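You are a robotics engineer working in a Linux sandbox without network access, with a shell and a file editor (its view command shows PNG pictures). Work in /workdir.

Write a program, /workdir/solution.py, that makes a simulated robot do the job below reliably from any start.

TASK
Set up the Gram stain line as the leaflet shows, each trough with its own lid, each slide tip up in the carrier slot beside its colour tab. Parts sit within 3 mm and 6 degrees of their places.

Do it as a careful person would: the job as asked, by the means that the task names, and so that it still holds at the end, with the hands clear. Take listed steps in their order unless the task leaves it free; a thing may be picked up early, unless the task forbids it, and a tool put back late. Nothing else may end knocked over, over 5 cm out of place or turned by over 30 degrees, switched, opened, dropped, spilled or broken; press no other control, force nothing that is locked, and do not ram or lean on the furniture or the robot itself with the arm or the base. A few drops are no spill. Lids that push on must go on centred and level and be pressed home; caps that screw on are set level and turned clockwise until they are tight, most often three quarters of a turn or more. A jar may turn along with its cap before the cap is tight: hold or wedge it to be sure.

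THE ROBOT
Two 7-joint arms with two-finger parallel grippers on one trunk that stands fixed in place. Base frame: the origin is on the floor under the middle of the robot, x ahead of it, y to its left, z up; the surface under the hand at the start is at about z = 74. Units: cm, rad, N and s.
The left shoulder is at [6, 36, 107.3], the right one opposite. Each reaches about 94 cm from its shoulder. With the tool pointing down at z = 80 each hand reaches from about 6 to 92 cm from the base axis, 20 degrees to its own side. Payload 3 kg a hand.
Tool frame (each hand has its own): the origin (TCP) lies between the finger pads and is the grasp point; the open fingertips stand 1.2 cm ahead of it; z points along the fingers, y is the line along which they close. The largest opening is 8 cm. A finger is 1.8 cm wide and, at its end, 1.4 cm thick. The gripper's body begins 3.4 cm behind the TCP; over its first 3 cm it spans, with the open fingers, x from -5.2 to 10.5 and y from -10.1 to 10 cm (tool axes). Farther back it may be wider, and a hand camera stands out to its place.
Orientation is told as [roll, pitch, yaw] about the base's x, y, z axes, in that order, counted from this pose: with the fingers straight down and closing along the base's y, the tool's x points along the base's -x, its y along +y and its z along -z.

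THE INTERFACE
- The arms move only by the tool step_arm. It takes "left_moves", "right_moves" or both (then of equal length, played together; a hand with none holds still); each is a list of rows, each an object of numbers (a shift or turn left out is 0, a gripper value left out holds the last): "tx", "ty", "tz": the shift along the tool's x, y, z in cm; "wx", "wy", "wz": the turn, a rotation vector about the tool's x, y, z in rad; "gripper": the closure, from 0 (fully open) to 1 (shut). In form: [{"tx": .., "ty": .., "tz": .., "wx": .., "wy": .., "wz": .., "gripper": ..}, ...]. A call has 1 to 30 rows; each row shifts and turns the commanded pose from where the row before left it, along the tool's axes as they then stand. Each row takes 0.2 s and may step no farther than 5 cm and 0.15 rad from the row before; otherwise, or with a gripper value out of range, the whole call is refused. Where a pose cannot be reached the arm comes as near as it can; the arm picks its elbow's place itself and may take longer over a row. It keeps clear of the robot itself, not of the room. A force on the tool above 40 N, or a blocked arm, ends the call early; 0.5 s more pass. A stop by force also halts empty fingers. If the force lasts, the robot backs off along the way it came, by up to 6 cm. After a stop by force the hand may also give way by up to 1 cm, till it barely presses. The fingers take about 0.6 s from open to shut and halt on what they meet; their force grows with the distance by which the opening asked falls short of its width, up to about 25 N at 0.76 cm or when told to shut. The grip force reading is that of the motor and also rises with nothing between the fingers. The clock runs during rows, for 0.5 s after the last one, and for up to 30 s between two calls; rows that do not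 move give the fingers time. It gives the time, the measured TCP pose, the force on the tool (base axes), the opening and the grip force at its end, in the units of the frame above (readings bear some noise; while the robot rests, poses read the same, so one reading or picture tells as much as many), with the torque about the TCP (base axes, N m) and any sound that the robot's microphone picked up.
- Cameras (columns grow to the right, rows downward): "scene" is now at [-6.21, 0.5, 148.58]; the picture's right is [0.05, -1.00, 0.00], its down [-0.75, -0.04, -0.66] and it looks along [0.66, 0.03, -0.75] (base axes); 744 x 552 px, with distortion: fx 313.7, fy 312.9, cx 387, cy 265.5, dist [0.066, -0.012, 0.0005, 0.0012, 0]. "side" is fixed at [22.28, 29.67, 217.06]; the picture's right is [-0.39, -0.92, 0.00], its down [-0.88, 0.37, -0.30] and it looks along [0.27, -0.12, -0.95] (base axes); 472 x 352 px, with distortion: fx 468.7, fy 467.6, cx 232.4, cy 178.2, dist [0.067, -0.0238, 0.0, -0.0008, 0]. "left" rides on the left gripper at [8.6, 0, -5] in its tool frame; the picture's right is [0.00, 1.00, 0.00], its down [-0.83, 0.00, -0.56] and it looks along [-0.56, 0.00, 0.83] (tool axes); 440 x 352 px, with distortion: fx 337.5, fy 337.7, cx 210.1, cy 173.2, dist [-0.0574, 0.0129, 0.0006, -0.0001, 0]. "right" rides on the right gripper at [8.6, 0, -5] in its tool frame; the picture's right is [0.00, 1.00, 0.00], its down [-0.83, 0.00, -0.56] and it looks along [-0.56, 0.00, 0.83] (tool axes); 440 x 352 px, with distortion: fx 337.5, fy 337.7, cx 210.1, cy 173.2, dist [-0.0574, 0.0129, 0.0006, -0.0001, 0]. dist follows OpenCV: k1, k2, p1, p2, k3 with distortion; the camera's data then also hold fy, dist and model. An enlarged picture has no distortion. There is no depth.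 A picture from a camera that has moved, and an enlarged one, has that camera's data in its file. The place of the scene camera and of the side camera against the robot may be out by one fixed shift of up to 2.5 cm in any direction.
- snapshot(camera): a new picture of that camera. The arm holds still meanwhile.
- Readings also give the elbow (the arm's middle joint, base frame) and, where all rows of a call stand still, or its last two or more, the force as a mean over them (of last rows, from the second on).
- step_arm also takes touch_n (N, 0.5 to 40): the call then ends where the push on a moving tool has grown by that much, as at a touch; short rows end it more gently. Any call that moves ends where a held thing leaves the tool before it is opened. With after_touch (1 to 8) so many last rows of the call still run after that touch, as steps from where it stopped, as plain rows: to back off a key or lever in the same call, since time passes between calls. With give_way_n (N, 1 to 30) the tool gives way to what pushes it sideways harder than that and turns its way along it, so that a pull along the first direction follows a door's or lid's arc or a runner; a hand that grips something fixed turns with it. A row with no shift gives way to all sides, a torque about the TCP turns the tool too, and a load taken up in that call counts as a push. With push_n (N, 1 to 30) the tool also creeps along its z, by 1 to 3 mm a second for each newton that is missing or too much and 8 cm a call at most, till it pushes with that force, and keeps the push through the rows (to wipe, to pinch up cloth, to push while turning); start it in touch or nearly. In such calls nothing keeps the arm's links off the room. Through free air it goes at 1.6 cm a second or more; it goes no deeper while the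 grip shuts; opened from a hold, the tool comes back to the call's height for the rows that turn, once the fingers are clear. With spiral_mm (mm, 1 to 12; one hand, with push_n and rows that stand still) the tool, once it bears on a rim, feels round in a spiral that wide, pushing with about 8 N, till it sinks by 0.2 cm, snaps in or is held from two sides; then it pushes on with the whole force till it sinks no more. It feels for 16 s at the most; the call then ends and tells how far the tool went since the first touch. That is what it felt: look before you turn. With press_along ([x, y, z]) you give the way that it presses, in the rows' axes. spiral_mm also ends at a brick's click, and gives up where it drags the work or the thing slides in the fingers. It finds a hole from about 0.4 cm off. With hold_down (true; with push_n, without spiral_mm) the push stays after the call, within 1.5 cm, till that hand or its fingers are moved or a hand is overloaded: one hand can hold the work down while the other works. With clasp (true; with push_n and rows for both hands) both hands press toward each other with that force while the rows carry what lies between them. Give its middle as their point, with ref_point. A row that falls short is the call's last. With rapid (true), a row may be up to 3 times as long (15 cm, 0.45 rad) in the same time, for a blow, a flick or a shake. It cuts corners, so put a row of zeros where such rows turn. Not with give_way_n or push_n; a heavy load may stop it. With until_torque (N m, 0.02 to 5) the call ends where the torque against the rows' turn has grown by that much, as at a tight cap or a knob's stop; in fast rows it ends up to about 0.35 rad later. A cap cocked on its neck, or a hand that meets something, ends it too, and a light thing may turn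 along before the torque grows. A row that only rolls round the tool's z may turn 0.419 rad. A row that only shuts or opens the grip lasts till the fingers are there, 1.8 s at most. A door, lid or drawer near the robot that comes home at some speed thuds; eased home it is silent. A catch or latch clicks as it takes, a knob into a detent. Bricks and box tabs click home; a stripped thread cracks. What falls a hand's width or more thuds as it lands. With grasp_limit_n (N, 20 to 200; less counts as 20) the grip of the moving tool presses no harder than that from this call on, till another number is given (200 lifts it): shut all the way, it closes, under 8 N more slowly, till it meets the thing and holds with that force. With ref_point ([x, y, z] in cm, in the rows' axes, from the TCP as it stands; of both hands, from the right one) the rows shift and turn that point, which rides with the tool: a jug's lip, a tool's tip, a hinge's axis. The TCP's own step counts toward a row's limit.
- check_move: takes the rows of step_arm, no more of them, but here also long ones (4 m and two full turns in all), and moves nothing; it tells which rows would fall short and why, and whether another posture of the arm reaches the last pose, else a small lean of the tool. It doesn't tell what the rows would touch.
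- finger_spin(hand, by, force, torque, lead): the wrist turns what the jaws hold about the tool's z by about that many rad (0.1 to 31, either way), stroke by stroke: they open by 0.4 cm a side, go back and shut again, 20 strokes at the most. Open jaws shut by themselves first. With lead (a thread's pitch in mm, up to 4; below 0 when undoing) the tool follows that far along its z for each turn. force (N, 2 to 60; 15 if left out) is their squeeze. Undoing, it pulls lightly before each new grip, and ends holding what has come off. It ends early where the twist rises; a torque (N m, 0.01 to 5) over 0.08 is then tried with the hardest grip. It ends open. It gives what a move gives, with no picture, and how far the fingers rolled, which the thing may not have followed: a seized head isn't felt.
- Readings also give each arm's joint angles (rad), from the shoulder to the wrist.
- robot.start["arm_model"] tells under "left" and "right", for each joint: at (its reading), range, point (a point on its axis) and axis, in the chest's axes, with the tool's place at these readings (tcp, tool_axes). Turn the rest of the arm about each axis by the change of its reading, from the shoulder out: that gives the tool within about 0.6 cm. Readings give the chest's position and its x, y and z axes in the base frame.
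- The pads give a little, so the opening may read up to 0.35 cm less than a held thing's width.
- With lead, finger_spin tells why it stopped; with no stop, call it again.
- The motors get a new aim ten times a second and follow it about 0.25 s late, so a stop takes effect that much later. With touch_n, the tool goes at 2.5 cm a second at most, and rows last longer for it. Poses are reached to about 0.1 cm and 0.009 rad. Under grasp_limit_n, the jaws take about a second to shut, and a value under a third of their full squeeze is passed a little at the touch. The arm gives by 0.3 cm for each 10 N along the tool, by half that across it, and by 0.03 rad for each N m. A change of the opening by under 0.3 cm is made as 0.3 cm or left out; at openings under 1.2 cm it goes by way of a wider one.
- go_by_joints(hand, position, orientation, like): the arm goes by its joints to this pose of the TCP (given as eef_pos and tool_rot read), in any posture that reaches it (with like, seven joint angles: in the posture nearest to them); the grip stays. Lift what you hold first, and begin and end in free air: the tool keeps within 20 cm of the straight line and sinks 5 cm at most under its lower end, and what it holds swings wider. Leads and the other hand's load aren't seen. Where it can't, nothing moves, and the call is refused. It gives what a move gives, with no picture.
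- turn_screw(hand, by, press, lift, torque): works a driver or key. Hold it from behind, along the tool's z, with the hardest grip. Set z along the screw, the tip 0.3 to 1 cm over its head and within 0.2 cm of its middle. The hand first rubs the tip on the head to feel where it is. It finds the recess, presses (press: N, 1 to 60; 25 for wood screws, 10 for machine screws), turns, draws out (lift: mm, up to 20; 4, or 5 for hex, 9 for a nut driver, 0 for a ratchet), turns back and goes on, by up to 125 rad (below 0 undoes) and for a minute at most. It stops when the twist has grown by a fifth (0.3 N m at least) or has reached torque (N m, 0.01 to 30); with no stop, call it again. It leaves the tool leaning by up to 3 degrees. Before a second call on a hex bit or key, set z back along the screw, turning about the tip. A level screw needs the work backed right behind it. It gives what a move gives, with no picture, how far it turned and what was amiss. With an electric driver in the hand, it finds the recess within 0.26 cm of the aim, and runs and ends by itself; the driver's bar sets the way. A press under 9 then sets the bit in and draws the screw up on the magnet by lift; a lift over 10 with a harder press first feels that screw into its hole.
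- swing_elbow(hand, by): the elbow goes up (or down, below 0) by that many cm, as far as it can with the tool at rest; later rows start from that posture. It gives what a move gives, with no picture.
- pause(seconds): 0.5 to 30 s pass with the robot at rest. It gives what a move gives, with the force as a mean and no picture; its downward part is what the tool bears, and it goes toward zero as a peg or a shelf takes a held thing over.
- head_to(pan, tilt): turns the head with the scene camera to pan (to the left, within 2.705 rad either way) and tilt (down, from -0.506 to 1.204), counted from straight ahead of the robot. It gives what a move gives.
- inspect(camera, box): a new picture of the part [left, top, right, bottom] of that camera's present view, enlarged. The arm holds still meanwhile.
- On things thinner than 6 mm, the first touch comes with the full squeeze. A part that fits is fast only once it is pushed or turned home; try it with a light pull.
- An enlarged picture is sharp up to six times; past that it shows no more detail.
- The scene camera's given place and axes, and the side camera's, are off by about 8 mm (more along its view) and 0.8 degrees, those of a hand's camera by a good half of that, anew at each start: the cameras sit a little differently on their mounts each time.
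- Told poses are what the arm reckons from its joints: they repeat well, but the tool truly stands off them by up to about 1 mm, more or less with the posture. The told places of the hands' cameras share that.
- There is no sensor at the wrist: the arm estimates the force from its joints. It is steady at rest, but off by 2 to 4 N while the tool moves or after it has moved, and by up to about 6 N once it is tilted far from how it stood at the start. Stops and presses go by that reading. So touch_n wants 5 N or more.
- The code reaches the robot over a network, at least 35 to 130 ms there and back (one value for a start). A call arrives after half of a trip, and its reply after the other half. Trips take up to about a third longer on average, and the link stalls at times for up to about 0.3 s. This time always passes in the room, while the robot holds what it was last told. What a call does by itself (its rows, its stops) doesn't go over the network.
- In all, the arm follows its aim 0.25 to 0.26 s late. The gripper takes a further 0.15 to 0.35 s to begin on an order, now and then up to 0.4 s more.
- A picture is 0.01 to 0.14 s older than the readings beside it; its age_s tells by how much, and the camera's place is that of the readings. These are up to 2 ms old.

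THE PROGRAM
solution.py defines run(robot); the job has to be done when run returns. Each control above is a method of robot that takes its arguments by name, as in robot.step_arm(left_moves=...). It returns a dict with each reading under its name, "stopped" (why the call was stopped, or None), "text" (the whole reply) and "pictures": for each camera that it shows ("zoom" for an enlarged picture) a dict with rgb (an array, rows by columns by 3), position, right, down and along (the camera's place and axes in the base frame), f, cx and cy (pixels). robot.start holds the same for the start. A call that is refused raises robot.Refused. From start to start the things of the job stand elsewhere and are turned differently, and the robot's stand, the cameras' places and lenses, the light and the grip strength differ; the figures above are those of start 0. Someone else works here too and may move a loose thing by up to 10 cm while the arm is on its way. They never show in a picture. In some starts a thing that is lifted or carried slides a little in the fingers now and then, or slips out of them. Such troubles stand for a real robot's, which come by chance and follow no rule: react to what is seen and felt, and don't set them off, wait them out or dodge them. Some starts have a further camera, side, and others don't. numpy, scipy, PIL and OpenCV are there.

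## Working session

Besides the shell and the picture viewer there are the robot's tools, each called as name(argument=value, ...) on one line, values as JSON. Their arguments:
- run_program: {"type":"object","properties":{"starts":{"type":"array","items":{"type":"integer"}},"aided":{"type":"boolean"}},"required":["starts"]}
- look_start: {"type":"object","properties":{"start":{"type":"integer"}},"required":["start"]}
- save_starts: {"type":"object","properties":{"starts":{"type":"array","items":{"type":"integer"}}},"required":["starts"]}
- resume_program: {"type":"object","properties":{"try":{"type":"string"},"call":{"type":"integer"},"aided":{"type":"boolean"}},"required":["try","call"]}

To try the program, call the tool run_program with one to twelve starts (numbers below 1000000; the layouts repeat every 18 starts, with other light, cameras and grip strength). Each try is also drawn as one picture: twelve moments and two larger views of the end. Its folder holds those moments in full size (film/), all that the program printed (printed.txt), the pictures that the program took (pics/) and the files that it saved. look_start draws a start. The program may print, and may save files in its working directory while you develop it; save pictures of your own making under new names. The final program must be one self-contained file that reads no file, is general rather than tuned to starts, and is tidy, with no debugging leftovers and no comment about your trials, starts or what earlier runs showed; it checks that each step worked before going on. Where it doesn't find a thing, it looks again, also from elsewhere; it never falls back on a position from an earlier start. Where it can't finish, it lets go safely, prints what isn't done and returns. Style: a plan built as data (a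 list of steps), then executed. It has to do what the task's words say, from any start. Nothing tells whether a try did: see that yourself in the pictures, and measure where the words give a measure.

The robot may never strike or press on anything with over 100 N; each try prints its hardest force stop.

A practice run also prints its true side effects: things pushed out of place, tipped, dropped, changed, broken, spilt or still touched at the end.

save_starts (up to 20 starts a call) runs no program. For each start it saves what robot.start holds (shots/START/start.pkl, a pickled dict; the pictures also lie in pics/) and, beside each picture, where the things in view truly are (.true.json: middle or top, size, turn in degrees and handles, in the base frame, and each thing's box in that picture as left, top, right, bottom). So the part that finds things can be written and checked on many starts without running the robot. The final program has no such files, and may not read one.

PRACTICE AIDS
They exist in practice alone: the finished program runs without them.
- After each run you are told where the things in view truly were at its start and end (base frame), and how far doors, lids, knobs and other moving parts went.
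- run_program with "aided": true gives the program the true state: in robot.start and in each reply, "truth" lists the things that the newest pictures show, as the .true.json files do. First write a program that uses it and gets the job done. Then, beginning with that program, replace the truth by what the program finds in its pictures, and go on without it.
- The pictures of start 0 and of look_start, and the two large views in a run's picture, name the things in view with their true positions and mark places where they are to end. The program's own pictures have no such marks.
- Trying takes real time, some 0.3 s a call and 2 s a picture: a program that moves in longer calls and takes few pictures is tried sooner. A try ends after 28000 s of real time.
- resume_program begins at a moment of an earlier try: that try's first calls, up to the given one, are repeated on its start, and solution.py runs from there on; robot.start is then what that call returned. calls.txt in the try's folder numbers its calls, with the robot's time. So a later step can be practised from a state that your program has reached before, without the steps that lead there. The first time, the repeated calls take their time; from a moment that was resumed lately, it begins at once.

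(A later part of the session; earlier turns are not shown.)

```bash
cd /workdir && cat src/c_*.py src/d_*.py
```

```text
# ---------------------------------------------------------------- seeing

# Hue (degrees), its tolerance and the least saturation, once the bench has been balanced to grey.
HUES = {"red": (1, 11, 0.4), "brown": (27, 13, 0.3), "purple": (270, 28, 0.25), "teal": (188, 22, 0.25),
        "green": (135, 32, 0.3), "pink": (331, 20, 0.2), "blue": (225, 20, 0.3), "yellow": (47, 11, 0.4),
        "orange": (22, 11, 0.45)}
# Brightness and two colour differences, the latter weighted up because shading leaves them alone.
CONTRAST_AXES = np.array([[0.33, 0.34, 0.33], [1.2, 0, -1.2], [0.8, -1.6, 0.8]], np.float32)

# An edge is faint if the same colour lies on both its sides. `worth` is how much each point counts.
Outline = namedtuple("Outline", "points alongs outwards colours faint worth")


def likeness(rgb, colour):
    """How well balanced pixels (the bench is 1, 1, 1) agree with a colour, from 0 to 1."""
    high, low, light = rgb.max(-1), rgb.min(-1), rgb.mean(-1)
    saturation = (high - low) / (high + 0.06)
    if colour == "black":
        return ramp(light, 0.68, 0.45) * ramp(saturation, 0.4, 0.22)
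    warmth = (rgb[..., 0] - rgb[..., 2]) / (light + 0.06)
    if colour == "white":
        return ramp(warmth, 0.015, 0.06) * ramp(saturation, 0.3, 0.2) * ramp(light, 0.35, 0.55)
    if colour == "paper":
        return ramp(warmth, 0.055, 0.09)
    if colour == "label":
        return ramp(saturation, 0.35, 0.2) * ramp(light, 0.3, 0.45)
    if colour == "glass":
        return ramp(light, 0.3, 0.45)
    hue = cv2.cvtColor(rgb.reshape(-1, 1, 3), cv2.COLOR_RGB2HSV)[:, 0, 0].reshape(light.shape)
    middle, tolerance, least = HUES[colour]
    off = np.abs(wrap(hue - middle, 360))
    return ramp(off, 1.4 * tolerance, 0.8 * tolerance) * ramp(saturation, 0.6 * least, least)


def contrast(first, second):
    """The difference between two colours, as a share of their brightness."""
    return np.linalg.norm((first - second) @ CONTRAST_AXES.T, axis=-1) / ((first + second).mean(-1) / 2 + 0.25)


def camera_pose(picture):
    axes = np.column_stack([picture["right"], picture["down"], picture["along"]])
    return pose(picture["position"], Rotation.from_matrix(axes).as_rotvec())


class View:
    """A picture, balanced so that the bench is grey, and the camera that took it."""

    def __init__(self, picture, correction, bench_colour):
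        self.told = camera_pose(picture)
        self.pose = self.told @ correction
        self.focal = np.array([picture["f"], picture.get("fy", picture["f"])])
        self.centre = np.array([picture["cx"], picture["cy"]])
        self.distortion = np.array(picture.get("dist", np.zeros(5)), float)
        self.rgb = (picture["rgb"] / np.asarray(bench_colour)).astype(np.float32)
        self.size = np.array(self.rgb.shape[1::-1])
        self.things = []
        self.blurred = {}

    def project(self, points, frame=None):
        """The pixels of points given in the base frame, or in `frame` as seen from the camera."""
        seen = apply(inv(self.pose) if frame is None else frame, points)
        plane = np.clip(seen[..., :2] / np.maximum(seen[..., 2:], 1e-3), -2, 2)
        x, y = plane[..., 0], plane[..., 1]
        k1, k2, p1, p2, k3 = self.distortion
        r = np.minimum(x * x + y * y, 2.5)
        gain = 1 + r * (k1 + r * (k2 + r * k3))
        bent = [x * gain + 2 * p1 * x * y + p2 * (r + 2 * x * x), y * gain + p1 * (r + 2 * y * y) + 2 * p2 * x * y]
        return np.stack(bent, -1) * self.focal + self.centre

    def contains(self, pixels, border=3):
        return ((pixels >= border) & (pixels <= self.size - 1 - border)).all(-1)

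    def pixel_size(self, point):
        return float(np.linalg.norm(point - self.pose[:3, 3]) / self.focal[0])

    def sample(self, pixels, blur):
        """The colours of the blurred picture at these pixels."""
        blur = round(blur * 5) / 5
        if blur not in self.blurred:
            self.blurred[blur] = cv2.GaussianBlur(self.rgb, (0, 0), blur)
        spots = np.asarray(pixels, np.float32).reshape(-1, 2)
        padded = np.resize(spots, (len(spots) // 1024 + 1, 1024, 2))
        values = cv2.remap(self.blurred[blur], padded, None, cv2.INTER_LINEAR, borderMode=cv2.BORDER_REPLICATE)
        return values.reshape(-1, 3)[:len(spots)].reshape(pixels.shape[:-1] + (3,))

    def hindrances(self, points, beside, owner):
        """Which points on a shape's edges lie behind other known things, and which have one of its colour beside."""
        hidden, merged = np.zeros((2, len(points)), bool)
        for shape, place in self.things:
            if shape is not owner:
                local = inv(place)
                eye = apply(local, self.pose[:3, 3])
                hidden |= shape.cast(eye, apply(local, points), 0.08)[0] < 0.985
                if shape.colour == owner.colour and shape is not RACK_PLATE:
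                    merged |= shape.cast(eye, apply(local, beside))[0] < (9 if owner.creased else 1.06)
        return hidden, merged

    def silhouette(self, shape, place, level, middle, half, cell):
        """A map of the level plane round `middle`, with ones where the shape covers it as seen from the camera."""
        eye, corners = self.pose[:3, 3], apply(place, shape.corners)
        spots = eye[:2] + (corners[..., :2] - eye[:2]) * (eye[2] - level) / np.maximum(eye[2] - corners[..., 2:], 1)
        count = int(round(half / cell))
        mask = np.zeros((2 * count + 1, 2 * count + 1), np.uint8)
        for polygon in ((spots - middle)[..., ::-1] / cell + count).clip(-9999, 9999):
            cv2.fillConvexPoly(mask, cv2.convexHull((16 * polygon).astype(np.int32)), 1, shift=4)
        return mask


def match(view, shape, place, reach, yaws, cell=0.4, wary=True):
    """Shifts a shape by up to `reach` and turns it by each yaw till its colour fills its silhouette and ends there.

    If wary, it leaves out known things of that colour. Returns the best pose and its score, which is 1 at the most.
    """
    colour, middle, level = shape.colour, place[:2, 3], place[2, 3]
    eye, top = view.pose[:3, 3], apply(place, shape.corners)[..., 2].max()
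    stretch = (eye[2] - level) / max(eye[2] - top, 5)
    half = stretch * np.linalg.norm(apply(place, shape.corners)[..., :2] - middle, axis=-1).max() + 3 * cell
    half = cell * np.ceil((half + (stretch - 1) * np.linalg.norm(middle - eye[:2])) / cell)
    axis = span(reach + half, cell)
    ground = np.stack(np.broadcast_arrays(middle[0] + axis[:, None], middle[1] + axis, level), -1)
    pixels = view.project(ground)
    blur = max(0.6, 0.3 * cell / view.pixel_size(place[:3, 3]))
    fill = (likeness(view.sample(pixels, blur), colour) * view.contains(pixels, 0)).astype(np.float32)
    for other, other_place in view.things if wary else ():
        if other is not shape and (colour in other.colours or other is LEAFLET):
            fill *= 1 - view.silhouette(other, other_place, level, middle, axis[-1], cell)
    best = (place, 0.0)
    for yaw in yaws if fill.sum() * cell ** 2 > 12 else ():
        turned = pose(place[:3, 3]) @ pose(turn=(0, 0, yaw)) @ pose(turn=turn_of(place))
        inside = view.silhouette(shape, turned, level, middle, half, cell)
        band = cv2.dilate(inside, np.ones((5, 5), np.uint8)) - inside
        scores = cv2.matchTemplate(fill, (inside / inside.sum() - band / band.sum()).astype(np.float32), cv2.TM_CCORR)
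        if scores.max() > best[1]:
            shift = (np.array(np.unravel_index(scores.argmax(), scores.shape)) - len(scores) // 2) * cell
            best = (pose((*shift, 0)) @ turned, float(scores.max()))
    return best


def outline(view, shape, place):
    """The points of a shape's edges that show in this view, in the shape's frame."""
    eye = apply(inv(place), view.pose[:3, 3])
    rays = unit(shape.points - eye)
    facing = np.array([(rays * shape.firsts).sum(1), (rays * shape.seconds).sum(1)])
    creased = shape.creased and view.pixel_size(place[:3, 3]) < 0.1
    creases = creased & (facing < -0.15).all(0) & (shape.radii < 0.2) & (shape.tints == shape.colour)
    keep = np.flatnonzero(creases | (facing.prod(0) < 0))
    corners, alongs, radii = shape.points[keep], shape.alongs[keep], shape.radii[keep, None]
    creases, colours, away = creases[keep], shape.tints[keep], shape.firsts[keep] + shape.seconds[keep]
    outwards = unit(np.cross(alongs, rays[keep]))
    outwards *= np.where((outwards * away).sum(1, keepdims=True) < 0, -1, 1)
    beside = corners + outwards * max(0.04, 2 * view.pixel_size(place[:3, 3]))
    reach, struck = shape.cast(eye, beside)
    covered = shape.cast(eye, corners, -0.04)[0] < 0.995
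    points = corners + radii * (np.where(creases[:, None], unit(away), outwards) - away)
    world = apply(place, points)
    hidden, merged = view.hindrances(world, apply(place, beside), shape)
    faint = creases | merged | np.isfinite(reach) & (shape.colours[struck] == colours)
    shown = ~covered & ~hidden & view.contains(view.project(world)) & (creased | ~faint)
    # The points of one edge err together, so that a long edge counts no more than eight points do.
    edges = shape.edges[keep]
    worth = np.where(faint, 0.3, 1) / np.maximum(((edges == edges[:, None]) & shown).sum(1) / 8, 1)
    return Outline(*(field[shown] for field in (points, alongs, outwards, colours, faint, worth)))


def edge_normals(view, line, seen):
    """The pixels of an outline and the unit vectors in the picture that point out of it."""
    pixels = view.project(line.points, seen)
    along = unit(view.project(line.points + 0.02 * line.alongs, seen) - pixels)
    normals = along[:, ::-1] * [1, -1]
    outward = view.project(line.points + 0.02 * line.outwards, seen) - pixels
    return pixels, normals * np.where((normals * outward).sum(1) < 0, -1, 1)[:, None]


def plausibility(line, inner, outer):
    """How far what is seen on the two sides of an outline suits the colours that should lie there."""
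    result = np.zeros(inner.shape[:-1], np.float32)
    for colour in set(line.colours):
        own = line.colours == colour
        within, beyond = likeness(inner[own], colour), likeness(outer[own], colour)
        doubt = {"white": 0.5, "glass": 0.0}.get(colour, 0.85)
        if colour == "black":
            doubt *= ramp(outer[own].mean(-1) / (inner[own].mean(-1) + 0.02), 1.5, 1.15)
        result[own] = np.where(line.faint[own, None], 0.1 + 0.45 * (within + beyond),
                               (0.1 + 0.9 * within) * (1 - doubt * beyond))
    return result


def rate(view, shape, place, trials, slack, most=120):
    """Rates trial poses near `place` from 0 to 1, by the edges found within `slack` pixels of their outline."""
    line = outline(view, shape, place)
    if len(line.points) < 8:
        return np.zeros(len(trials))
    line = Outline(*(field[::len(line.points) // most + 1] for field in line))
    camera = inv(view.pose)
    normals = edge_normals(view, line, camera @ place)[1][:, None, :]
    moved = np.einsum("tij,nj->nti", trials[:, :3, :3], line.points) + trials[:, :3, 3]
    pixels = view.project(moved, camera)
    inner, outer = (view.sample(pixels + side * slack * normals, max(0.8, 0.45 * slack)) for side in (-1, 1))
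    step = contrast(inner, outer)
    clear = np.where(np.isin(line.colours, ("white", "glass")) | line.faint, 0.08, 0.35)[:, None]
    evidence = step / (step + 0.3 * clear) * plausibility(line, inner, outer)
    return line.worth @ (evidence * view.contains(pixels, 0)) / line.worth.sum()


def narrow_down(views, shape, locate, spread, rounds=4):
    """A rough search for the parameters, expected within `spread` of zero, that `locate` turns into a shape's pose."""
    random = np.random.default_rng(0)
    best = np.zeros(len(spread))
    for width, slack in zip(np.geomspace(1.2, 0.6 / rounds, rounds), np.geomspace(7 + rounds / 2, 3, rounds)):
        trials = np.vstack([best, best + width * np.asarray(spread) * random.standard_normal((300, len(spread)))])
        places = np.array([locate(trial) for trial in trials])
        scores = np.mean([rate(view, shape, places[0], places, slack) for view in views], 0)
        best = trials[(scores - 0.004 * ((trials / np.maximum(spread, 1e-6)) ** 2).sum(1)).argmax()]
    return best


def find_edges(view, line, seen, reach):
    """Looks across an outline for the true edge: its pixels, the normals and a weight for each."""
    pixels, normals = edge_normals(view, line, seen)
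    offsets = span(reach + 1, 0.5)
    across = pixels[:, None] + offsets[:, None] * normals[:, None]
    lengthwise = span(3, 1)[:, None] * (normals[:, ::-1] * [1, -1])[:, None]
    profile = view.sample(across[:, :, None] + lengthwise[:, None], 0.6).mean(2)
    change = np.linalg.norm((profile[:, 2:] - profile[:, :-2]) @ CONTRAST_AXES.T, axis=-1)
    strength = change / (profile.mean((1, 2))[:, None] + 0.25)
    spots, offsets = across[:, 2:-2], offsets[2:-2]
    before, here, after = strength[:, :-2], strength[:, 1:-1], strength[:, 2:]
    suits = plausibility(line, *(view.sample(spots + side * normals[:, None], 0.8) for side in (-2.2, 2.2)))
    merit = (here > before) * (here >= after) * np.sqrt(here) * suits * np.exp(-0.5 * (offsets / reach) ** 2)
    best = (np.arange(len(pixels)), merit.argmax(1))
    fraction = 0.5 * (after[best] - before[best]) / np.maximum(2 * here[best] - after[best] - before[best], 1e-6)
    found = pixels + (offsets[best[1]] + 0.5 * np.clip(fraction, -0.5, 0.5))[:, None] * normals
    weights = ramp(here[best], 0.008, 0.03) * ramp(suits[best], 0.03, 0.3) * (merit[best] > 0)
    return found, normals, weights * view.contains(found)


def fit(sights, spread, reaches=(5, 3, 2), start=None):
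    """Finds the parameters that lay outlines on edges.

    A sight is (view, shape, locate); locate(parameters) gives the poses of the camera and of the shape.
    The parameters are expected within `spread` of zero. Returns them, and for each sight the share of
    its outline that lies on an edge.
    """
    spread = np.asarray(spread, float)
    free = np.flatnonzero(spread)
    values = np.zeros(len(spread)) if start is None else np.array(start, float)

    def misses(parameters):
        parts = []
        for (view, _, locate), (line, found, normals, _) in zip(sights, matches):
            camera, place = locate(parameters)
            parts.append(((view.project(line.points, inv(camera) @ place) - found) * normals).sum(1))
        return parts

    for reach in reaches:
        matches = []
        for view, shape, locate in sights:
            camera, place = locate(values)
            line = outline(view, shape, view.pose @ inv(camera) @ place)
            edges = (find_edges(view, line, inv(camera) @ place, reach) if len(line.points)
                     else (np.zeros((0, 2)), np.zeros((0, 2)), np.zeros(0)))
            matches.append((line, *edges))
        trust = np.concatenate([weights * line.worth for line, _, _, weights in matches])
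        for scale in (0.5 * reach, 0.35 * reach, 0.25 * reach, 0.25 * reach):
< truncated lines 265-269 >
...stiffness = 1 / spread[free] ** 2
            values[free] -= np.linalg.solve(weighted @ slopes + np.diag(stiffness),
                                            weighted @ miss + stiffness * values[free])
    shares = [float(line.worth @ (weights * (np.abs(miss) < 1.4 + 1.2 * line.faint)) / max(line.worth.sum(), 10))
              for (line, _, _, weights), miss in zip(matches, misses(values))]
    return values, shares


def settle(view, shape, place, spread, reaches=(4, 3, 2), pivot=None):
    """Fits a shape that is within `spread` of a pose, along the axes of the pivot (by default level ones).

    Returns its pose and the share of its outline that fits.
    """
    pivot = flat(*place[:3, 3], yaw_of(place)) if pivot is None else pivot
    offset = inv(pivot) @ place
    values, shares = fit([(view, shape, lambda v: (view.pose, pivot @ nudge(v) @ offset))], spread, reaches)
    return pivot @ nudge(values) @ offset, shares[0]


def track(view, shape, place, spread, pivot=None):
    """As settle, for a shape whose outline may lie many pixels off."""
    pivot = flat(*place[:3, 3], yaw_of(place)) if pivot is None else pivot
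    offset = inv(pivot) @ place
    sights = [(view, shape, lambda v: (view.pose, pivot @ nudge(v) @ offset))]
    values, shares = fit(sights, spread)
    if shares[0] < 0.85:
        start = narrow_down([view], shape, lambda v: pivot @ nudge(v) @ offset, spread)
        far_values, far_shares = fit(sights, spread, start=start)
        if far_shares[0] > shares[0] + 0.12:
            values, shares = far_values, far_shares
    return pivot @ nudge(values) @ offset, shares[0]


def displacement(view, shape, first, second):
    """How many pixels the outline of a shape moves across itself between two poses, at its 15 % that move most."""
    line, camera = outline(view, shape, second), inv(view.pose)
    pixels, normals = edge_normals(view, line, camera @ second)
    return np.quantile(np.abs(((view.project(line.points, camera @ first) - pixels) * normals).sum(1)), 0.85)


def read_colours(view, patches, names):
    """Shares out the colour names among patches of points. Returns them in that order, and the poorest likeness."""
    table = np.array([[likeness(view.sample(view.project(patch), 1.0), name).mean() for name in names]
                      for patch in patches])
    rows, columns = linear_sum_assignment(-table)
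    return [names[column] for column in columns], table[rows, columns].min()


def search(view, shape, places, reach, cell=0.5):
    """Looks for a shape within `reach` of the poses, turned any way. Returns the best pose and its merit."""
    half_turn = np.arange(12) * np.pi / 12
    leads = sorted((match(view, shape, place, reach, half_turn, cell) for place in places), key=lambda m: -m[1])
    best = (None, 0.0)
    for place, score in leads[:3]:
        if score > 0.25:
            place, score = match(view, shape, place, 1.5, span(0.2, 0.04), 0.25)
            place, share = settle(view, shape, place, (0.4, 0.4, 0, 0, 0, 0.05), (6, 4, 2))
            best = max(best, (place, score * share), key=lambda m: m[1])
    return best


def align(views, shape, place, spread, rounds=0):
    """Fits a shape to several views, with a spread along the base's axes.

    Returns its pose and its merit: the share of the outline that fits, less if the colour within is wrong.
    """
    pivot = pose((place @ shape.middle)[:3, 3])
    offset = inv(pivot) @ place
    start = narrow_down(views, shape, lambda v: pivot @ nudge(v) @ offset, spread, rounds) if rounds else None
    values, shares = fit([(view, shape, lambda v, view=view: (view.pose, pivot @ nudge(v) @ offset)) for view in views],
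                         spread, (8, 5, 3, 2), start)
    place = pivot @ nudge(values) @ offset
    worths = [outline(view, shape, place).worth.sum() + 1e-6 for view in views]
    body = shape.blocks[-1]
    points = apply(place, body.low + (body.high - body.low) * list(itertools.product((0.15, 0.4, 0.6, 0.85), repeat=3)))
    fills = [0.5]
    for view in views:
        pixels = view.project(points)
        shown = view.contains(pixels) & ~view.hindrances(points, points, shape)[0]
        fills += list(likeness(view.sample(pixels, 1.0), shape.colour)[shown])
    return place, float(np.dot(shares, worths) / max(sum(worths), 40) * ramp(np.mean(fills), 0.1, 0.6))


def unevenness(views, shape, place):
    """How much detail the top face of a shape shows, as a mouth or slots do; None if it is not seen."""
    half = shape.size[:2] / 2 - 0.25
    points = apply(place, [(x, y, shape.size[2]) for x in span(half[0], 0.1) for y in span(half[1], 0.1)])
    results = []
    for view in views:
        pixels = view.project(points)
        shown = view.contains(pixels) & ~view.hindrances(points, points, shape)[0]
        if unit(view.pose[:3, 3] - points.mean(0)) @ place[:3, 2] > 0.3 and shown.mean() > 0.4:
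            fine, coarse = (view.sample(pixels[shown], blur) for blur in (1.0, 2.4))
            results.append(contrast(fine, coarse).mean())
    return max(results, default=None)
# ---------------------------------------------------------------- moving

DOWN = pose(turn=(0, np.pi, 0))
CAMERA_MOUNT = pose((8.615, 0, -5), (0, -0.5968, 0)) @ flat(0, 0, 0, np.pi / 2)
FULL_OPENING = 8.0
TOUCH = 7.0
MOST_LEAN = 1.12


class Trouble(Exception):
    """Something did not go as it should."""


def tool_pose(x, y, z, roll=0.0, pitch=0.0, yaw=0.0):
    return pose((x, y, z), Rotation.from_euler("xyz", (roll, pitch, yaw)).as_rotvec()) @ DOWN


def leaning_pose(coordinates):
    """The tool pose with these coordinates: its position, its lean about x and y, and its twist about its own axis."""
    return pose(coordinates[:3], (*coordinates[3:5], 0)) @ flat(0, 0, 0, coordinates[5]) @ DOWN


def backed(tool, distance):
    return tool @ pose((0, 0, -distance))


def rows_between(poses):
    steps = [inv(before) @ after for before, after in zip(poses, poses[1:])]
    return [dict(zip(("tx", "ty", "tz", "wx", "wy", "wz"), map(float, (*step[:3, 3], *turn_of(step)))))
            for step in steps]


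@lru_cache(maxsize=None)
def gripper_shape(opening):
    return Shape(PALM.blocks + finger_blocks(opening))


class Camera:
    """What is known about one camera: how it sits on its mount and how it shows the bench."""

    def __init__(self):
        self.correction = np.eye(4)
        self.bench_colour = np.ones(3)

    def view(self, picture):
        return View(picture, self.correction, self.bench_colour)

    def balance(self, picture, points):
        """Takes the prevailing light colour at these points for that of the bench."""
        view = View(picture, self.correction, np.ones(3))
        pixels = view.project(points)
        colours = view.sample(pixels, 1.5)[view.contains(pixels)]
        if len(colours) < 20:
            return
        chosen = colours[colours.sum(1) >= np.median(colours.sum(1))]
        for tolerance in (0.5, 0.25, 0.15):
            off = contrast(colours / np.median(chosen, 0).clip(1), np.ones(3))
            chosen = colours[off <= max(tolerance, np.quantile(off, 0.2))]
        self.bench_colour = chosen.mean(0).clip(1)


class Hand:
    """One arm with its gripper and camera. `aim` is the pose that the tool was last sent to."""

    def __init__(self, robot, name):
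        self.robot, self.name = robot, name
        self.side = 1 if name == "left" else -1
        self.shoulder = np.add(robot.start["chest position"], robot.start["arm_model"][name]["point"][0])
        self.rest = tool_pose(self.shoulder[0] + 26, self.shoulder[1] + 14 * self.side, BENCH_HEIGHT + 30)
        self.camera = Camera()
        self.load = self.held = self.origin = None
        self.read(robot.start)
        self.aim = self.measured

    def read(self, reply):
        self.measured = tool_pose(*reply[self.name + "_eef_pos"], *reply[self.name + "_tool_rot"])
        self.opening = reply[self.name + "_opening"]
        self.elbow = np.array(reply[self.name + "_elbow"])

    def shape(self):
        return gripper_shape(round(self.opening, 1))

    def easy_yaw(self, tool):
        """The yaw at which the wrist stands in the middle of its range."""
        x, y = tool[:2, 3] - self.shoulder[:2]
        return np.arctan2(y, x) - self.side * np.pi / 4

    def coordinates(self, tool):
        """The coordinates of a tool pose, with the twist in the wrist's range."""
        upright, easy = tool @ DOWN, self.easy_yaw(tool)
        lean = tilt_of(upright) * unit(np.array([-upright[1, 2], upright[0, 2]]))
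        return np.array([*tool[:3, 3], *lean, easy + wrap(yaw_of(pose(turn=(*-lean, 0)) @ upright) - easy)])

    def strain(self, tool):
        """How awkward a tool pose is for the arm: 0 if it is easy, infinite if it is out of reach."""
        if -tool[2, 2] < np.cos(MOST_LEAN):
            return np.inf
        flange = tool[:3, 3] - 20.7 * tool[:3, 2] - self.shoulder
        along = flange @ tool[:3, 2]
        stretch = np.hypot(along, np.linalg.norm(flange - along * tool[:3, 2]) - 8.8)
        across = -self.side * tool[1, 3] - 0.9 * (tool[0, 3] - 30)
        if stretch > 70.5 or across > 25:
            return np.inf
        twist = abs(self.coordinates(tool)[5] - self.easy_yaw(tool))
        return np.inf if twist > 2.6 else float(
            1.5 * ramp(stretch, 66, 70.5) + 2 * ramp(stretch, 28, 18) + 3 * ramp(across, 10, 25)
            + 1.5 * ramp(twist, 1.6, 2.6) + 1.5 * tilt_of(tool @ DOWN))

    def effort(self, tool):
        """The strain of taking or leaving something with this tool pose."""
        strain = self.strain(tool)
        return max(strain, self.strain(raised(tool, 8))) if np.isfinite(strain) else strain

    def reaches(self, place):
        return np.isfinite(self.effort(tool_pose(*raised(place, 5)[:3, 3], yaw=self.easy_yaw(place))))

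    def leg(self, start, end, stride):
        """The poses along a straight way that begins and ends gently and never winds the wrist past its range."""
        first, last = self.coordinates(start), self.coordinates(end)
        length = max(np.linalg.norm((last - first)[:3]) / stride, np.linalg.norm((last - first)[3:]) / 0.125)
        if length < 0.002:
            return []
        count = int(np.ceil(length)) + 2
        speeds = np.minimum(np.arange(1, count + 1), np.arange(count, 0, -1)).clip(max=3)
        return [leaning_pose(first + share * (last - first)) for share in np.cumsum(speeds) / speeds.sum()]

    def can_follow(self, waypoints):
        """Asks the robot whether the arm could go through the waypoints."""
        legs = [self.leg(start, end, 6) for start, end in zip([self.aim] + waypoints, waypoints)]
        skip = sum(map(len, legs)) // (30 - len(legs)) + 1
        poses = [self.aim] + [tool for leg in legs for tool in leg[::-skip][::-1]] + waypoints[-1:]
        return "fall short" not in self.robot.check_move(**{self.name + "_moves": rows_between(poses)})["text"]

    def unwind(self):
        """Brings an arm that is caught in an awkward posture to its rest, joint by joint."""
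        self.read(self.robot.go_by_joints(hand=self.name, position=self.rest[:3, 3].tolist(), orientation=[0, 0, 0],
                                          like=self.robot.start[self.name + "_joint angles"]))
        self.aim = self.measured

    def play(self, poses, opening=None, **options):
        """Takes the tool through the poses. Returns whether a touch ended that."""
        rows = rows_between([self.aim] + poses)
        if opening is not None:
            rows[0]["gripper"] = float(1 - opening / FULL_OPENING)
        reply = self.robot.step_arm(**{self.name + "_moves": rows}, **options)
        self.read(reply)
        miss = inv(poses[-1]) @ self.measured
        short = max(np.linalg.norm(miss[:3, 3]), 15 * np.linalg.norm(turn_of(miss)))
        self.aim = self.measured if reply["stopped"] or short > 0.6 else poses[-1]
        if reply["stopped"] and "left the tool" in reply["stopped"]:
            raise Trouble(f"it slipped out of the {self.name} hand")
        if reply["stopped"] and "touch_n" in options:
            return True
        if reply["stopped"] or short > 1.5:
            raise Trouble(f"the {self.name} arm was stopped or fell short ({reply['stopped']})")
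        return False

    def move(self, waypoints, stride=4.5, opening=None):
        """Goes through the waypoints in free air."""
        queue, start = [], self.aim
        for waypoint in waypoints:
            way, start = self.leg(start, waypoint, stride), waypoint
            if queue and len(queue) + len(way) > 29:
                self.play(queue, opening)
                queue = []
            queue += way
            while len(queue) > 29:
                self.play(queue[:29], opening)
                queue = queue[29:]
        self.play(queue + [start], opening)

    def feel(self, waypoints, stride=0.5, touch=TOUCH):
        """Goes slowly through the waypoints. Returns whether it met something on the way."""
        corners, poses = [self.coordinates(tool) for tool in [self.aim] + waypoints], []
        for first, last in zip(corners, corners[1:]):
            count = int(max(np.linalg.norm((last - first)[:3]) / stride, np.linalg.norm((last - first)[3:]) / 0.04)) + 1
            poses += [leaning_pose(first + share * (last - first)) for share in np.arange(1, count + 1) / count]
        return any(self.play(poses[index:index + 30], touch_n=touch) for index in range(0, len(poses), 30))

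    def feel_round(self):
        """Presses the load down lightly and feels in a spiral for the way in."""
        self.read(self.robot.step_arm(**{self.name + "_moves": [{}, {}]}, push_n=10, spiral_mm=5,
                                      press_along=[-float(share) for share in self.aim[2, :3]]))
        self.aim = self.measured

    def raise_elbow(self):
        """The elbow drifts to one side as the arm works, till a joint runs out of range. This swings it up again."""
        ahead, elbow = unit((backed(self.aim, 20.7)[:3, 3] - self.shoulder)[:2]), self.elbow - self.shoulder
        if abs(ahead[0] * elbow[1] - ahead[1] * elbow[0]) > 8:
            self.read(self.robot.swing_elbow(hand=self.name, by=40))

    def grip(self, opening, **options):
        row = {"gripper": float(np.clip(1 - opening / FULL_OPENING, 0, 1))}
        self.read(self.robot.step_arm(**{self.name + "_moves": [row]}, **options))

    def picture(self):
        """A picture from the hand's camera. Its pose also tells that of the tool, more finely than the readings."""
        picture = self.robot.snapshot(camera=self.name)["pictures"][self.name]
        self.aim = camera_pose(picture) @ inv(CAMERA_MOUNT)
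        return picture

    def facing(self, target, distance, yaw, pitch):
        """The tool pose from which the camera looks straight at a point."""
        tool = tool_pose(0, 0, 0, 0, pitch, yaw)
        return pose(target - apply(tool @ CAMERA_MOUNT, (0, 0, distance))) @ tool
```

```bash
cd /workdir && cat src/e_parts.py src/f_scene.py
```

```text
# ---------------------------------------------------------------- the parts

HALF_TURN = flat(0, 0, 0, np.pi)
ON_END, ON_SIDE = pose(turn=(0, np.pi / 2, 0)), pose(turn=(np.pi / 2, 0, 0))

Grip = namedtuple("Grip", "tcp width cost")
# rescues: further grips, for a part that lies badly; entry: how deep the part sinks into its seat;
# room: how much wider than the part the fingers open; squeeze: their force limit.
Kind = namedtuple("Kind", "make_shape grips rescues entry room squeeze", defaults=(1.2, 200))


def top_grips(width, tips, offsets, yaw=0.0, cost=0.0):
    """Ways to take a part by two faces `width` apart, with the fingertips down to the height `tips` on it."""
    result = []
    for offset, lean in itertools.product(offsets, (0, -0.1, 0.1, -0.2, 0.2, -0.3, 0.3, -0.42, 0.42)):
        tcp = tool_pose(offset, 0, tips + 1.2 * np.cos(lean) + 0.9 * abs(np.sin(lean)), 0, lean, yaw)
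        result += [Grip(side @ tcp, width, cost + 0.1 * abs(offset)) for side in (np.eye(4), HALF_TURN)]
    return result


def box_grips(length, width, height, rolls=(np.eye(4), ON_SIDE)):
    """Ways to take a box that lies any way up, by two long faces, from all round their edges."""
    result = []
    for roll, angle in itertools.product(rolls, np.arange(24) * np.pi / 12):
        _, across, deep = np.abs(roll[:3, :3] @ (length, width, height))
        for x, z in itertools.product((-1, 0, 1), repeat=2):
            if x * np.sin(angle) + z * np.cos(angle) > 0.6 * np.hypot(x, z) + 0.01:
                tcp = pose((x * (length / 2 - 0.8), 0, z * max(deep / 2 - 0.8, 0.6)), (0, angle, 0)) @ DOWN
                result += [Grip(pose((0, 0, height / 2)) @ roll @ tcp @ side, across, 3 + 0.3 * abs(x))
                           for side in (np.eye(4), HALF_TURN)]
    return result


def wall_grips(height):
    """Ways to take an open box by an end wall, with one finger in its mouth."""
    return [Grip(side @ pose((x, 0.35 * np.tan(lean), height - 0.6), (lean, 0, 0)) @ tool_pose(0, 0, 0, yaw=np.pi / 2),
                 0.3, 3) for x in (-5.25, 5.25) for lean in span(0.75, 0.15) for side in (np.eye(4), HALF_TURN)]


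KINDS = {
    "trough": Kind(trough_shape, top_grips(4.8, 4.1, (0, -1.7, 1.7, -3.3, 3.3)),
                   box_grips(10.8, 4.8, 6.0) + wall_grips(6.0), RIM),
    "lid": Kind(lid_shape, top_grips(1.4, 1.25, (0, -0.8, 0.8)) + top_grips(3.6, 1.25, (0,), np.pi / 2, 0.8),
                box_grips(10.8, 4.8, 1.7, [np.eye(4)]), 0.7),
    "drip pan": Kind(pan_shape, top_grips(4.8, 1.35, (0, -3.3, 3.3)) + top_grips(0.3, 1.35, (-5.25, 5.25), np.pi / 2),
                     box_grips(10.8, 4.8, 2.2) + wall_grips(2.2), RIM),
    "carrier": Kind(carrier_shape, top_grips(3.6, 2.2, (0, -2, 2, -4, 4)) + top_grips(3.6, 2.65, (0, -2, 2, -4, 4), cost=1),
                    box_grips(9.9, 3.6, 3.4), 1.9, room=0.8),
    "slide": Kind(slide_shape, top_grips(2.6, 5.95, (0,)), [], 3.0, squeeze=20),
}

# The part of this kind and colour goes to `seat`, which is a pose on the rack, once `after` is in its place.
Step = namedtuple("Step", "kind colour seat after")


def make_plan(tab_colours):
    """The leaflet's steps. The slides go in from the far slot to the near one, each beside the tab of its colour."""
    stains = list(zip(("purple", "brown", "white", "red"), BAYS))
    return ([Step("trough", colour, flat(0, bay, 0), None) for colour, bay in stains]
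            + [Step("lid", colour, flat(0, bay, 5.3), ("trough", colour)) for colour, bay in stains]
            + [Step("drip pan", "teal", flat(0, BAYS[4], 0), None),
               Step("carrier", "black", flat(0, BAYS[4], 0.3), ("drip pan", "teal"))]
            + [Step("slide", colour, flat(slot, BAYS[4], 0.7), ("carrier", "black"))
               for colour, slot in zip(tab_colours, SLOTS)])


class Part:
    """A loose part and its step of the plan. `place` is where it was last seen, and None while it is in a hand."""

    def __init__(self, step):
        self.step, self.kind = step, KINDS[step.kind]
        self.name = f"{step.colour} {step.kind}"
        self.shape = self.kind.make_shape(step.colour)
        self.is_slide = step.kind == "slide"
        self.place = None
        self.lost = False
        self.seated = False
        self.tried = []
        # The ways in which it can lie on the bench, in the order of how much it takes to set it upright.
        turns = [np.eye(4)] if step.kind in ("lid", "slide") else [np.eye(4), ON_END, ON_SIDE, ON_SIDE @ ON_SIDE]
        rests = [turn @ inv(self.shape.middle) for turn in turns]
        self.rests = [raised(rest, -lowest(self.shape, rest)) for rest in rests]

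    def nearest_rest(self, place):
        """The number of the rest that is most like a pose, and that rest turned end for end if need be."""
        options = [(number, rest @ side) for number, rest in enumerate(self.rests) for side in (np.eye(4), HALF_TURN)]
        return min(options, key=lambda option: tilt_of(place @ inv(option[1])))

    def flattened(self, place, level):
        """The pose laid quite flat on the bench, or None if it leans or is raised."""
        rest = self.nearest_rest(place)[1]
        spot = place @ inv(rest)
        if tilt_of(spot) < 0.05 and spot[2, 3] < level + 0.3:
            return flat(*spot[:2, 3], level, yaw_of(spot)) @ rest
        return None

    def fits(self, seat, place):
        """Whether a pose is as near to the seat as that of a part that sits in it."""
        error = inv(seat) @ turned_like(place, seat)
        play, lean = (0.4, 0.09) if self.is_slide or self.step.kind == "carrier" else (0.3, 0.04)
        return np.abs(error[:2, 3]).max() < play and abs(error[2, 3]) < 0.35 and tilt_of(error) < lean


def lowest(shape, place):
    return apply(place, shape.corners)[..., 2].min()


def highest(shape, place):
    return apply(place, shape.corners)[..., 2].max()


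def turned_like(place, reference):
    """The pose, or the same turned end for end, whichever is more like the reference."""
    return place if place[:3, 0] @ reference[:3, 0] >= 0 else place @ HALF_TURN


# ---------------------------------------------------------------- the bench

TIP_COLOURS = ["white", "orange", "yellow", "blue", "pink", "green"]
# Views of the rack for a hand's camera: how far toward the hand's side it looks, distance, yaw and pitch.
RACK_VIEWS = [(0, 44, 0, 0.1), (8, 24, 0, -0.35), (8, 24, 1.1, 0), (8, 24, 0, 0.4), (8, 24, -1.1, 0), (2, 19, 0, 0)]
# Points of bare bench and the middles of the patches in which parts are looked for, in the rack's frame.
BARE_BENCH = np.array([(x, y, -PLATE) for x in np.arange(-17, 10, 1.0) for y in np.arange(-45, 45, 1.0)
                       if x < -9 or x > 7 or abs(y) > 24])
PATCHES = [[(x, y) for x in (-11, 8, 27) for y in (side - 18, side, side + 18)] for side in (44, 0, -44)]


class Scene:
    """The robot, and what it knows of the bench."""

    def __init__(self, robot):
        self.robot = robot
        self.hands = [Hand(robot, "left"), Hand(robot, "right")]
        self.head = Camera()
        self.overview = robot.start["pictures"]["scene"]
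        self.rack = self.stand = self.leaflet = None
        self.parts = {}

    def level(self):
        return self.rack[2, 3] - PLATE if self.rack is not None else BENCH_HEIGHT

    def things(self, without=None):
        """Shape and pose of all that is known to stand on the bench."""
        known = [(RACK, self.rack), (RACK_PLATE, self.rack), (STAND, self.stand), (LEAFLET, self.leaflet)]
        known += [(part.shape, part.place) for part in self.parts.values() if part is not without]
        return [(shape, place) for shape, place in known if place is not None]

    def clearance(self, shape, place, without=None):
        return min([gap(shape, place, *thing) for thing in self.things(without)], default=3.0)

    def route(self, hand, start, end, load=None, held=None):
        """The two corners of the lowest way from start to end that passes clear over everything."""
        bodies = [(hand.shape(), np.eye(4))]
        floor = self.level() + 9
        if load is not None:
            bodies.append((load.shape, held))
            floor = 1 + max([highest(part.shape, part.place) for part in self.parts.values() if part is not load
                             and part.place is not None and not part.seated and not part.is_slide],
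                            default=self.level() + 1)
        for rise in range(20):
            corners = [raised(tool, max(0, rise + floor - min(lowest(shape, tool @ offset) for shape, offset in bodies)))
                       for tool in (start, end)]
            if all(min(self.clearance(shape, tool @ offset, load), lowest(shape, tool @ offset) - self.level()) > 0.99
                   for tool in hand.leg(*corners, 2.0) for shape, offset in bodies):
                break
        return corners

    def travel(self, hand, end, opening=None):
        """Takes an empty hand to a pose above the things, with the other hand out of its way."""
        self.park_all(but=hand)
        hand.move(self.route(hand, hand.aim, end) + [end], opening=opening)
        hand.raise_elbow()

    def park(self, hand):
        if np.linalg.norm(hand.aim - hand.rest) < 1:
            return
        way = self.route(hand, hand.aim, hand.rest) + [hand.rest]
        try:
            hand.move(way, opening=FULL_OPENING)
        except Trouble:
            with suppress(Trouble):
                hand.move([raised(hand.aim, max(0, hand.rest[2, 3] - hand.aim[2, 3]))])
            hand.unwind()
        hand.raise_elbow()

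    def park_all(self, but=None):
        for hand in self.hands:
            if hand is not but:
                self.park(hand)

    def look(self, hand):
        view = hand.camera.view(hand.picture())
        view.things = self.things() + [(Shape(finger_blocks(hand.opening)), hand.aim)]
        return view

    def zoom(self, points):
        """An enlarged picture from the head that holds these points."""
        whole = self.head.view(self.overview)
        pixels = whole.project(points)
        low = pixels.min(0).clip(0, whole.size - 41)
        high = pixels.max(0).clip(low + 40, whole.size - 1)
        return self.robot.inspect(camera="scene", box=[int(edge) for edge in (*low, *high)])["pictures"]["zoom"]

    def watch(self, frame, half_x, half_y, height):
        """A view from the head of the space that stands on this rectangle."""
        box = list(itertools.product((-half_x, half_x), (-half_y, half_y), (0, height)))
        view = self.head.view(self.zoom(apply(frame, box)))
        view.things = self.things()
        return view

    def turn_head(self, pan):
        self.robot.head_to(pan=float(pan), tilt=self.robot.start["head pan, tilt"][1])
        self.overview = self.robot.snapshot(camera="scene")["pictures"]["scene"]

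    def find_rack(self):
        """Finds the rack roughly with the head, which turns from side to side if need be, and then faces it."""
        for pan in (0, 0.6, -0.6):
            self.turn_head(pan)
            middle = flat(0, 0, 0, pan) @ flat(55, 0, BENCH_HEIGHT + PLATE)
            self.head.balance(self.overview, apply(middle @ flat(10, 0, 0), BARE_BENCH))
            place, score = match(self.head.view(self.overview), RACK, pose(middle[:3, 3]), 35, span(0.5, 0.05), 0.3)
            self.head.balance(self.overview, apply(place, BARE_BENCH))
            view = self.watch(place, 14, 30, 2)
            place, score = match(view, RACK, place, 9, span(0.06, 0.015), 0.25)
            if score * settle(view, RACK, place, (1.5, 1.5, 1.5, 0.015, 0.015, 0.03), (8, 6, 4, 3, 2))[1] > 0.15:
                self.rack = place
                self.turn_head(np.arctan2(place[1, 3], place[0, 3]))
                return
        raise Trouble("the rack was not found")

    def calibrate(self, hand, first):
        """Finds how a hand's camera sits by looking at the rack from several sides. The first hand also places the rack."""
        pictures = []
        for aside, distance, yaw, pitch in RACK_VIEWS:
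            tool = hand.facing(apply(self.rack, (0, aside * hand.side, 0)), distance, yaw_of(self.rack) + yaw, pitch)
            if np.isfinite(hand.strain(tool)) and hand.can_follow([tool]):
                self.travel(hand, tool)
                pictures.append(hand.picture())
                if len(pictures) == 1:
                    hand.camera.balance(pictures[0], apply(self.rack, BARE_BENCH))
                    if first:
                        self.rack = match(hand.camera.view(pictures[0]), RACK, self.rack, 9, span(0.06, 0.015), 0.25)[0]
                        hand.camera.balance(pictures[0], apply(self.rack, BARE_BENCH))
        views = [hand.camera.view(picture) for picture in pictures]
        for view in views:
            view.things = [(Shape(finger_blocks(hand.opening)), view.told @ inv(CAMERA_MOUNT))]
        rack_spread = (1.5, 1.5, 0.1, 0.02) if first else (0.15, 0.15, 0.05, 0.003)
        values, shares = fit([(view, RACK, lambda v, view=view: (view.told @ nudge(v), self.rack @ flat(*v[6:])))
                              for view in views], (0.5, 0.5, 0.6, 0.012, 0.012, 0.012, *rack_spread), (16, 10, 6, 4, 3, 2))
        if len(views) < 3 or np.median(shares) < 0.5:
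            raise Trouble(f"the {hand.name} camera could not be calibrated")
        hand.camera.correction = nudge(values)
        if first:
            self.rack = self.rack @ flat(*values[6:])
        self.park(hand)

    def calibrate_head(self):
        view = self.watch(self.rack, 16, 30, 2)
        apparent = match(view, RACK, self.rack, 9, span(0.06, 0.015), 0.25)[0]
        rough = inv(view.told) @ self.rack @ inv(apparent) @ view.told
        view.pose = view.told @ rough
        values, _ = fit([(view, RACK, lambda v: (view.told @ rough @ nudge(v), self.rack))],
                        (1.5, 1.5, 1.5, 0.015, 0.015, 0.015), (6, 4, 3, 2))
        self.head.correction = rough @ nudge(values)
        self.head.balance(self.overview, apply(self.rack, BARE_BENCH))

    def find_leaflet(self):
        """Finds the leaflet, so that the hands can keep clear of it."""
        behind = at_height(self.rack @ flat(24, 0, 0), self.level())
        view = self.watch(behind @ flat(4, 0, 0), 20, 36, 24)
        leaflet, score = match(view, LEAFLET, behind @ LEAFLET_LEAN, 18, span(0.4, 0.05), 0.8)
        if score > 0.3:
            self.leaflet = track(view, LEAFLET, leaflet, (0.8, 0.8, 0, 0, 0.02, 0.04), leaflet @ inv(LEAFLET_LEAN))[0]

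    def find_stand(self):
        """Finds the slide stand, with the head or else with a hand. Returns the colours of the tabs and of the slides."""
        behind = at_height(self.rack @ flat(14, 0, 0), self.level())
        dots = np.array(list(itertools.product((-0.2, 0, 0.2), (-0.6, 0, 0.6))))
        tabs = [apply(self.rack, [(x + a, TAB_ROW + b, 1.0) for a, b in dots]) for x in SLOTS]
        for view in itertools.chain([self.watch(behind @ flat(-4, 0, 0), 14, 27, 8)],
                                    self.peer(apply(behind, (-6, -3, 2)), 48, (-0.6, 0.6, 0))):
            stand = match(view, STAND, behind, 10, span(0.3, 0.03), 0.3)[0]
            stand, share = settle(view, STAND, stand, (0.4, 0.4, 0, 0, 0, 0.02), (6, 4, 2))
            tips = [apply(stand, [(0, y + b, SLIDE_FOOT + 6.5 + a) for a, b in dots]) for y in HOLDERS]
            colours, likenesses = zip(*(read_colours(view, patches, TIP_COLOURS) for patches in (tabs, tips)))
            if min(share, *likenesses) > 0.25:
                self.stand = stand
                return colours
        raise Trouble("the slide stand or the colour tabs could not be made out")

    def regions(self):
        return [[at_height(self.rack @ flat(x, y, 0), self.level()) for x, y in patches] for patches in PATCHES]

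    def survey(self):
        """Looks over the whole bench with the head for the parts, as they stand at first."""
        regions = [(self.watch(middles[4], 30, 30, 6), middles) for middles in self.regions()]
        for part in self.parts.values():
            if part.place is None:
                finds = []
                for view, middles in regions:
                    view.things = self.things()
                    finds.append(search(view, part.shape, middles, 10))
                place, merit = max(finds, key=lambda find: find[1])
                part.lost = merit < 0.3
                part.place = None if part.lost else place

    def peer(self, target, distance, turns):
        """Yields views of a point from the nearer hand's camera, with the wrist turned this far from its easy yaw."""
        hand = min(self.hands, key=lambda hand: np.linalg.norm(hand.shoulder - target))
        for turn in turns:
            tools = [hand.facing(target, distance, hand.easy_yaw(pose(target)) + turn, pitch) for pitch in (0, -0.3, 0.3)]
            for tool in tools:
                if (np.isfinite(hand.strain(tool)) and self.clearance(gripper_shape(FULL_OPENING), tool) > 2
                        and hand.can_follow([tool])):
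                    self.travel(hand, tool, FULL_OPENING)
                    yield self.look(hand)
                    break

    def outlooks(self, part):
        """Yields views in which to look for a part, each with the middles of the patches to be searched in it."""
        if part.place is not None:
            self.park_all()
            middle = flat(*part.place[:2, 3], self.level())
            yield self.watch(middle, 20, 20, 8), [middle @ flat(x, y, 0) for x in (-6, 6) for y in (-6, 6)]
        for middles in self.regions():
            self.park_all()
            yield self.watch(middles[4], 30, 30, 6), middles
        for middles in self.regions():
            for view in self.peer(middles[1][:3, 3] + (10, 0, 0), 48, (0,)):
                yield view, middles

    def examine(self, part, lead, guesses):
        """Looks from all round at the place of a lead, to tell how a part lies there. Returns its pose, or None."""
        shape, target = part.shape, (lead @ part.shape.middle)[:3, 3]
        views = list(self.peer(target, 25, (-2, -0.7, 0.7, 2)))
        for view in views:
            view.things = [thing for thing in view.things if thing[0] is not shape]
        return self.identify(views, part, target, guesses) if len(views) > 1 else None

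    def identify(self, views, part, target, guesses):
        """Finds the pose of a part that may lie any way up, and lean on other things."""
        shape = part.shape
        finds = [align(views, shape, guess, (0.3, 0.3, 0.3, 0.03, 0.03, 0.03)) for guess in guesses]
        for rest in part.rests[:3] if not part.is_slide and max(merit for _, merit in finds) < 0.8 else ():
            leads = [match(view, shape, flat(*target[:2], self.level() + height) @ rest, 8, span(1.5, 0.2), 0.4, wary)[0]
                     for view in views for height, wary in ((0, True), (1.6, True), (1.6, False), (7, True))]
            leads.sort(key=lambda lead: -sum(rate(view, shape, lead, lead[None], 8)[0] for view in views))
            finds += [align(views, shape, lead, (0.6, 0.6, 0.6, 0.2, 0.2, 0.12), 10) for lead in leads[:2]]
        place, merit = max(finds, key=lambda find: find[1])
        if len(part.rests) > 1:
            # The outline of a box does not tell which of its faces is the top.
            rolls = np.arange(4) * np.pi / 2 if part.step.kind == "carrier" else (0, np.pi)
            options = [place @ shape.middle @ pose(turn=(roll, 0, 0)) @ inv(shape.middle) for roll in rolls]
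            details = [unevenness(views, shape, option) for option in options]
            place = options[int(np.argmax([0.02 if detail is None else detail for detail in details]))]
        for _ in range(2):
            place, merit = align(views, shape, place, (0.3, 0.3, 0.3, 0.06, 0.06, 0.06))
        # An open trough has much the same outline as one with its lid on.
        covering = part.step.kind == "lid" and place[2, 3] > self.level() + 5
        return place if merit > (0.8 if covering else 0.55) else None

    def find_again(self, part, seat):
        """Looks for a part near where it was last, then over the whole bench. Returns its pose."""
        tried = []
        for lead in self.leads(part, seat):
            if all(apart(lead, other) > 4 for other in tried):
                tried.append(lead)
                guesses = [guess for guess in (lead, part.place, seat) if guess is not None and apart(lead, guess) < 6]
                place = self.examine(part, lead, guesses)
                if place is not None:
                    flattened = part.flattened(place, self.level())
                    return place if flattened is None else flattened
        raise Trouble("it was not found")

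    def leads(self, part, seat):
        """Yields rough poses at which a lost part may be, the likeliest first."""
        last = [] if part.place is None else [part.place]
        if part.is_slide or last and apart(part.place, seat) < 2:
            yield from last + [seat]
        for view, middles in self.outlooks(part) if not part.is_slide else ():
            view.things = self.things(part)
            place, score = max((match(view, part.shape, middle @ rest, 10, span(1.5, 0.25), 0.5)
                                for middle in middles for rest in part.rests[:3]), key=lambda found: found[1])
            if score > 0.3:
                yield place
            yield from last
            last = []
```

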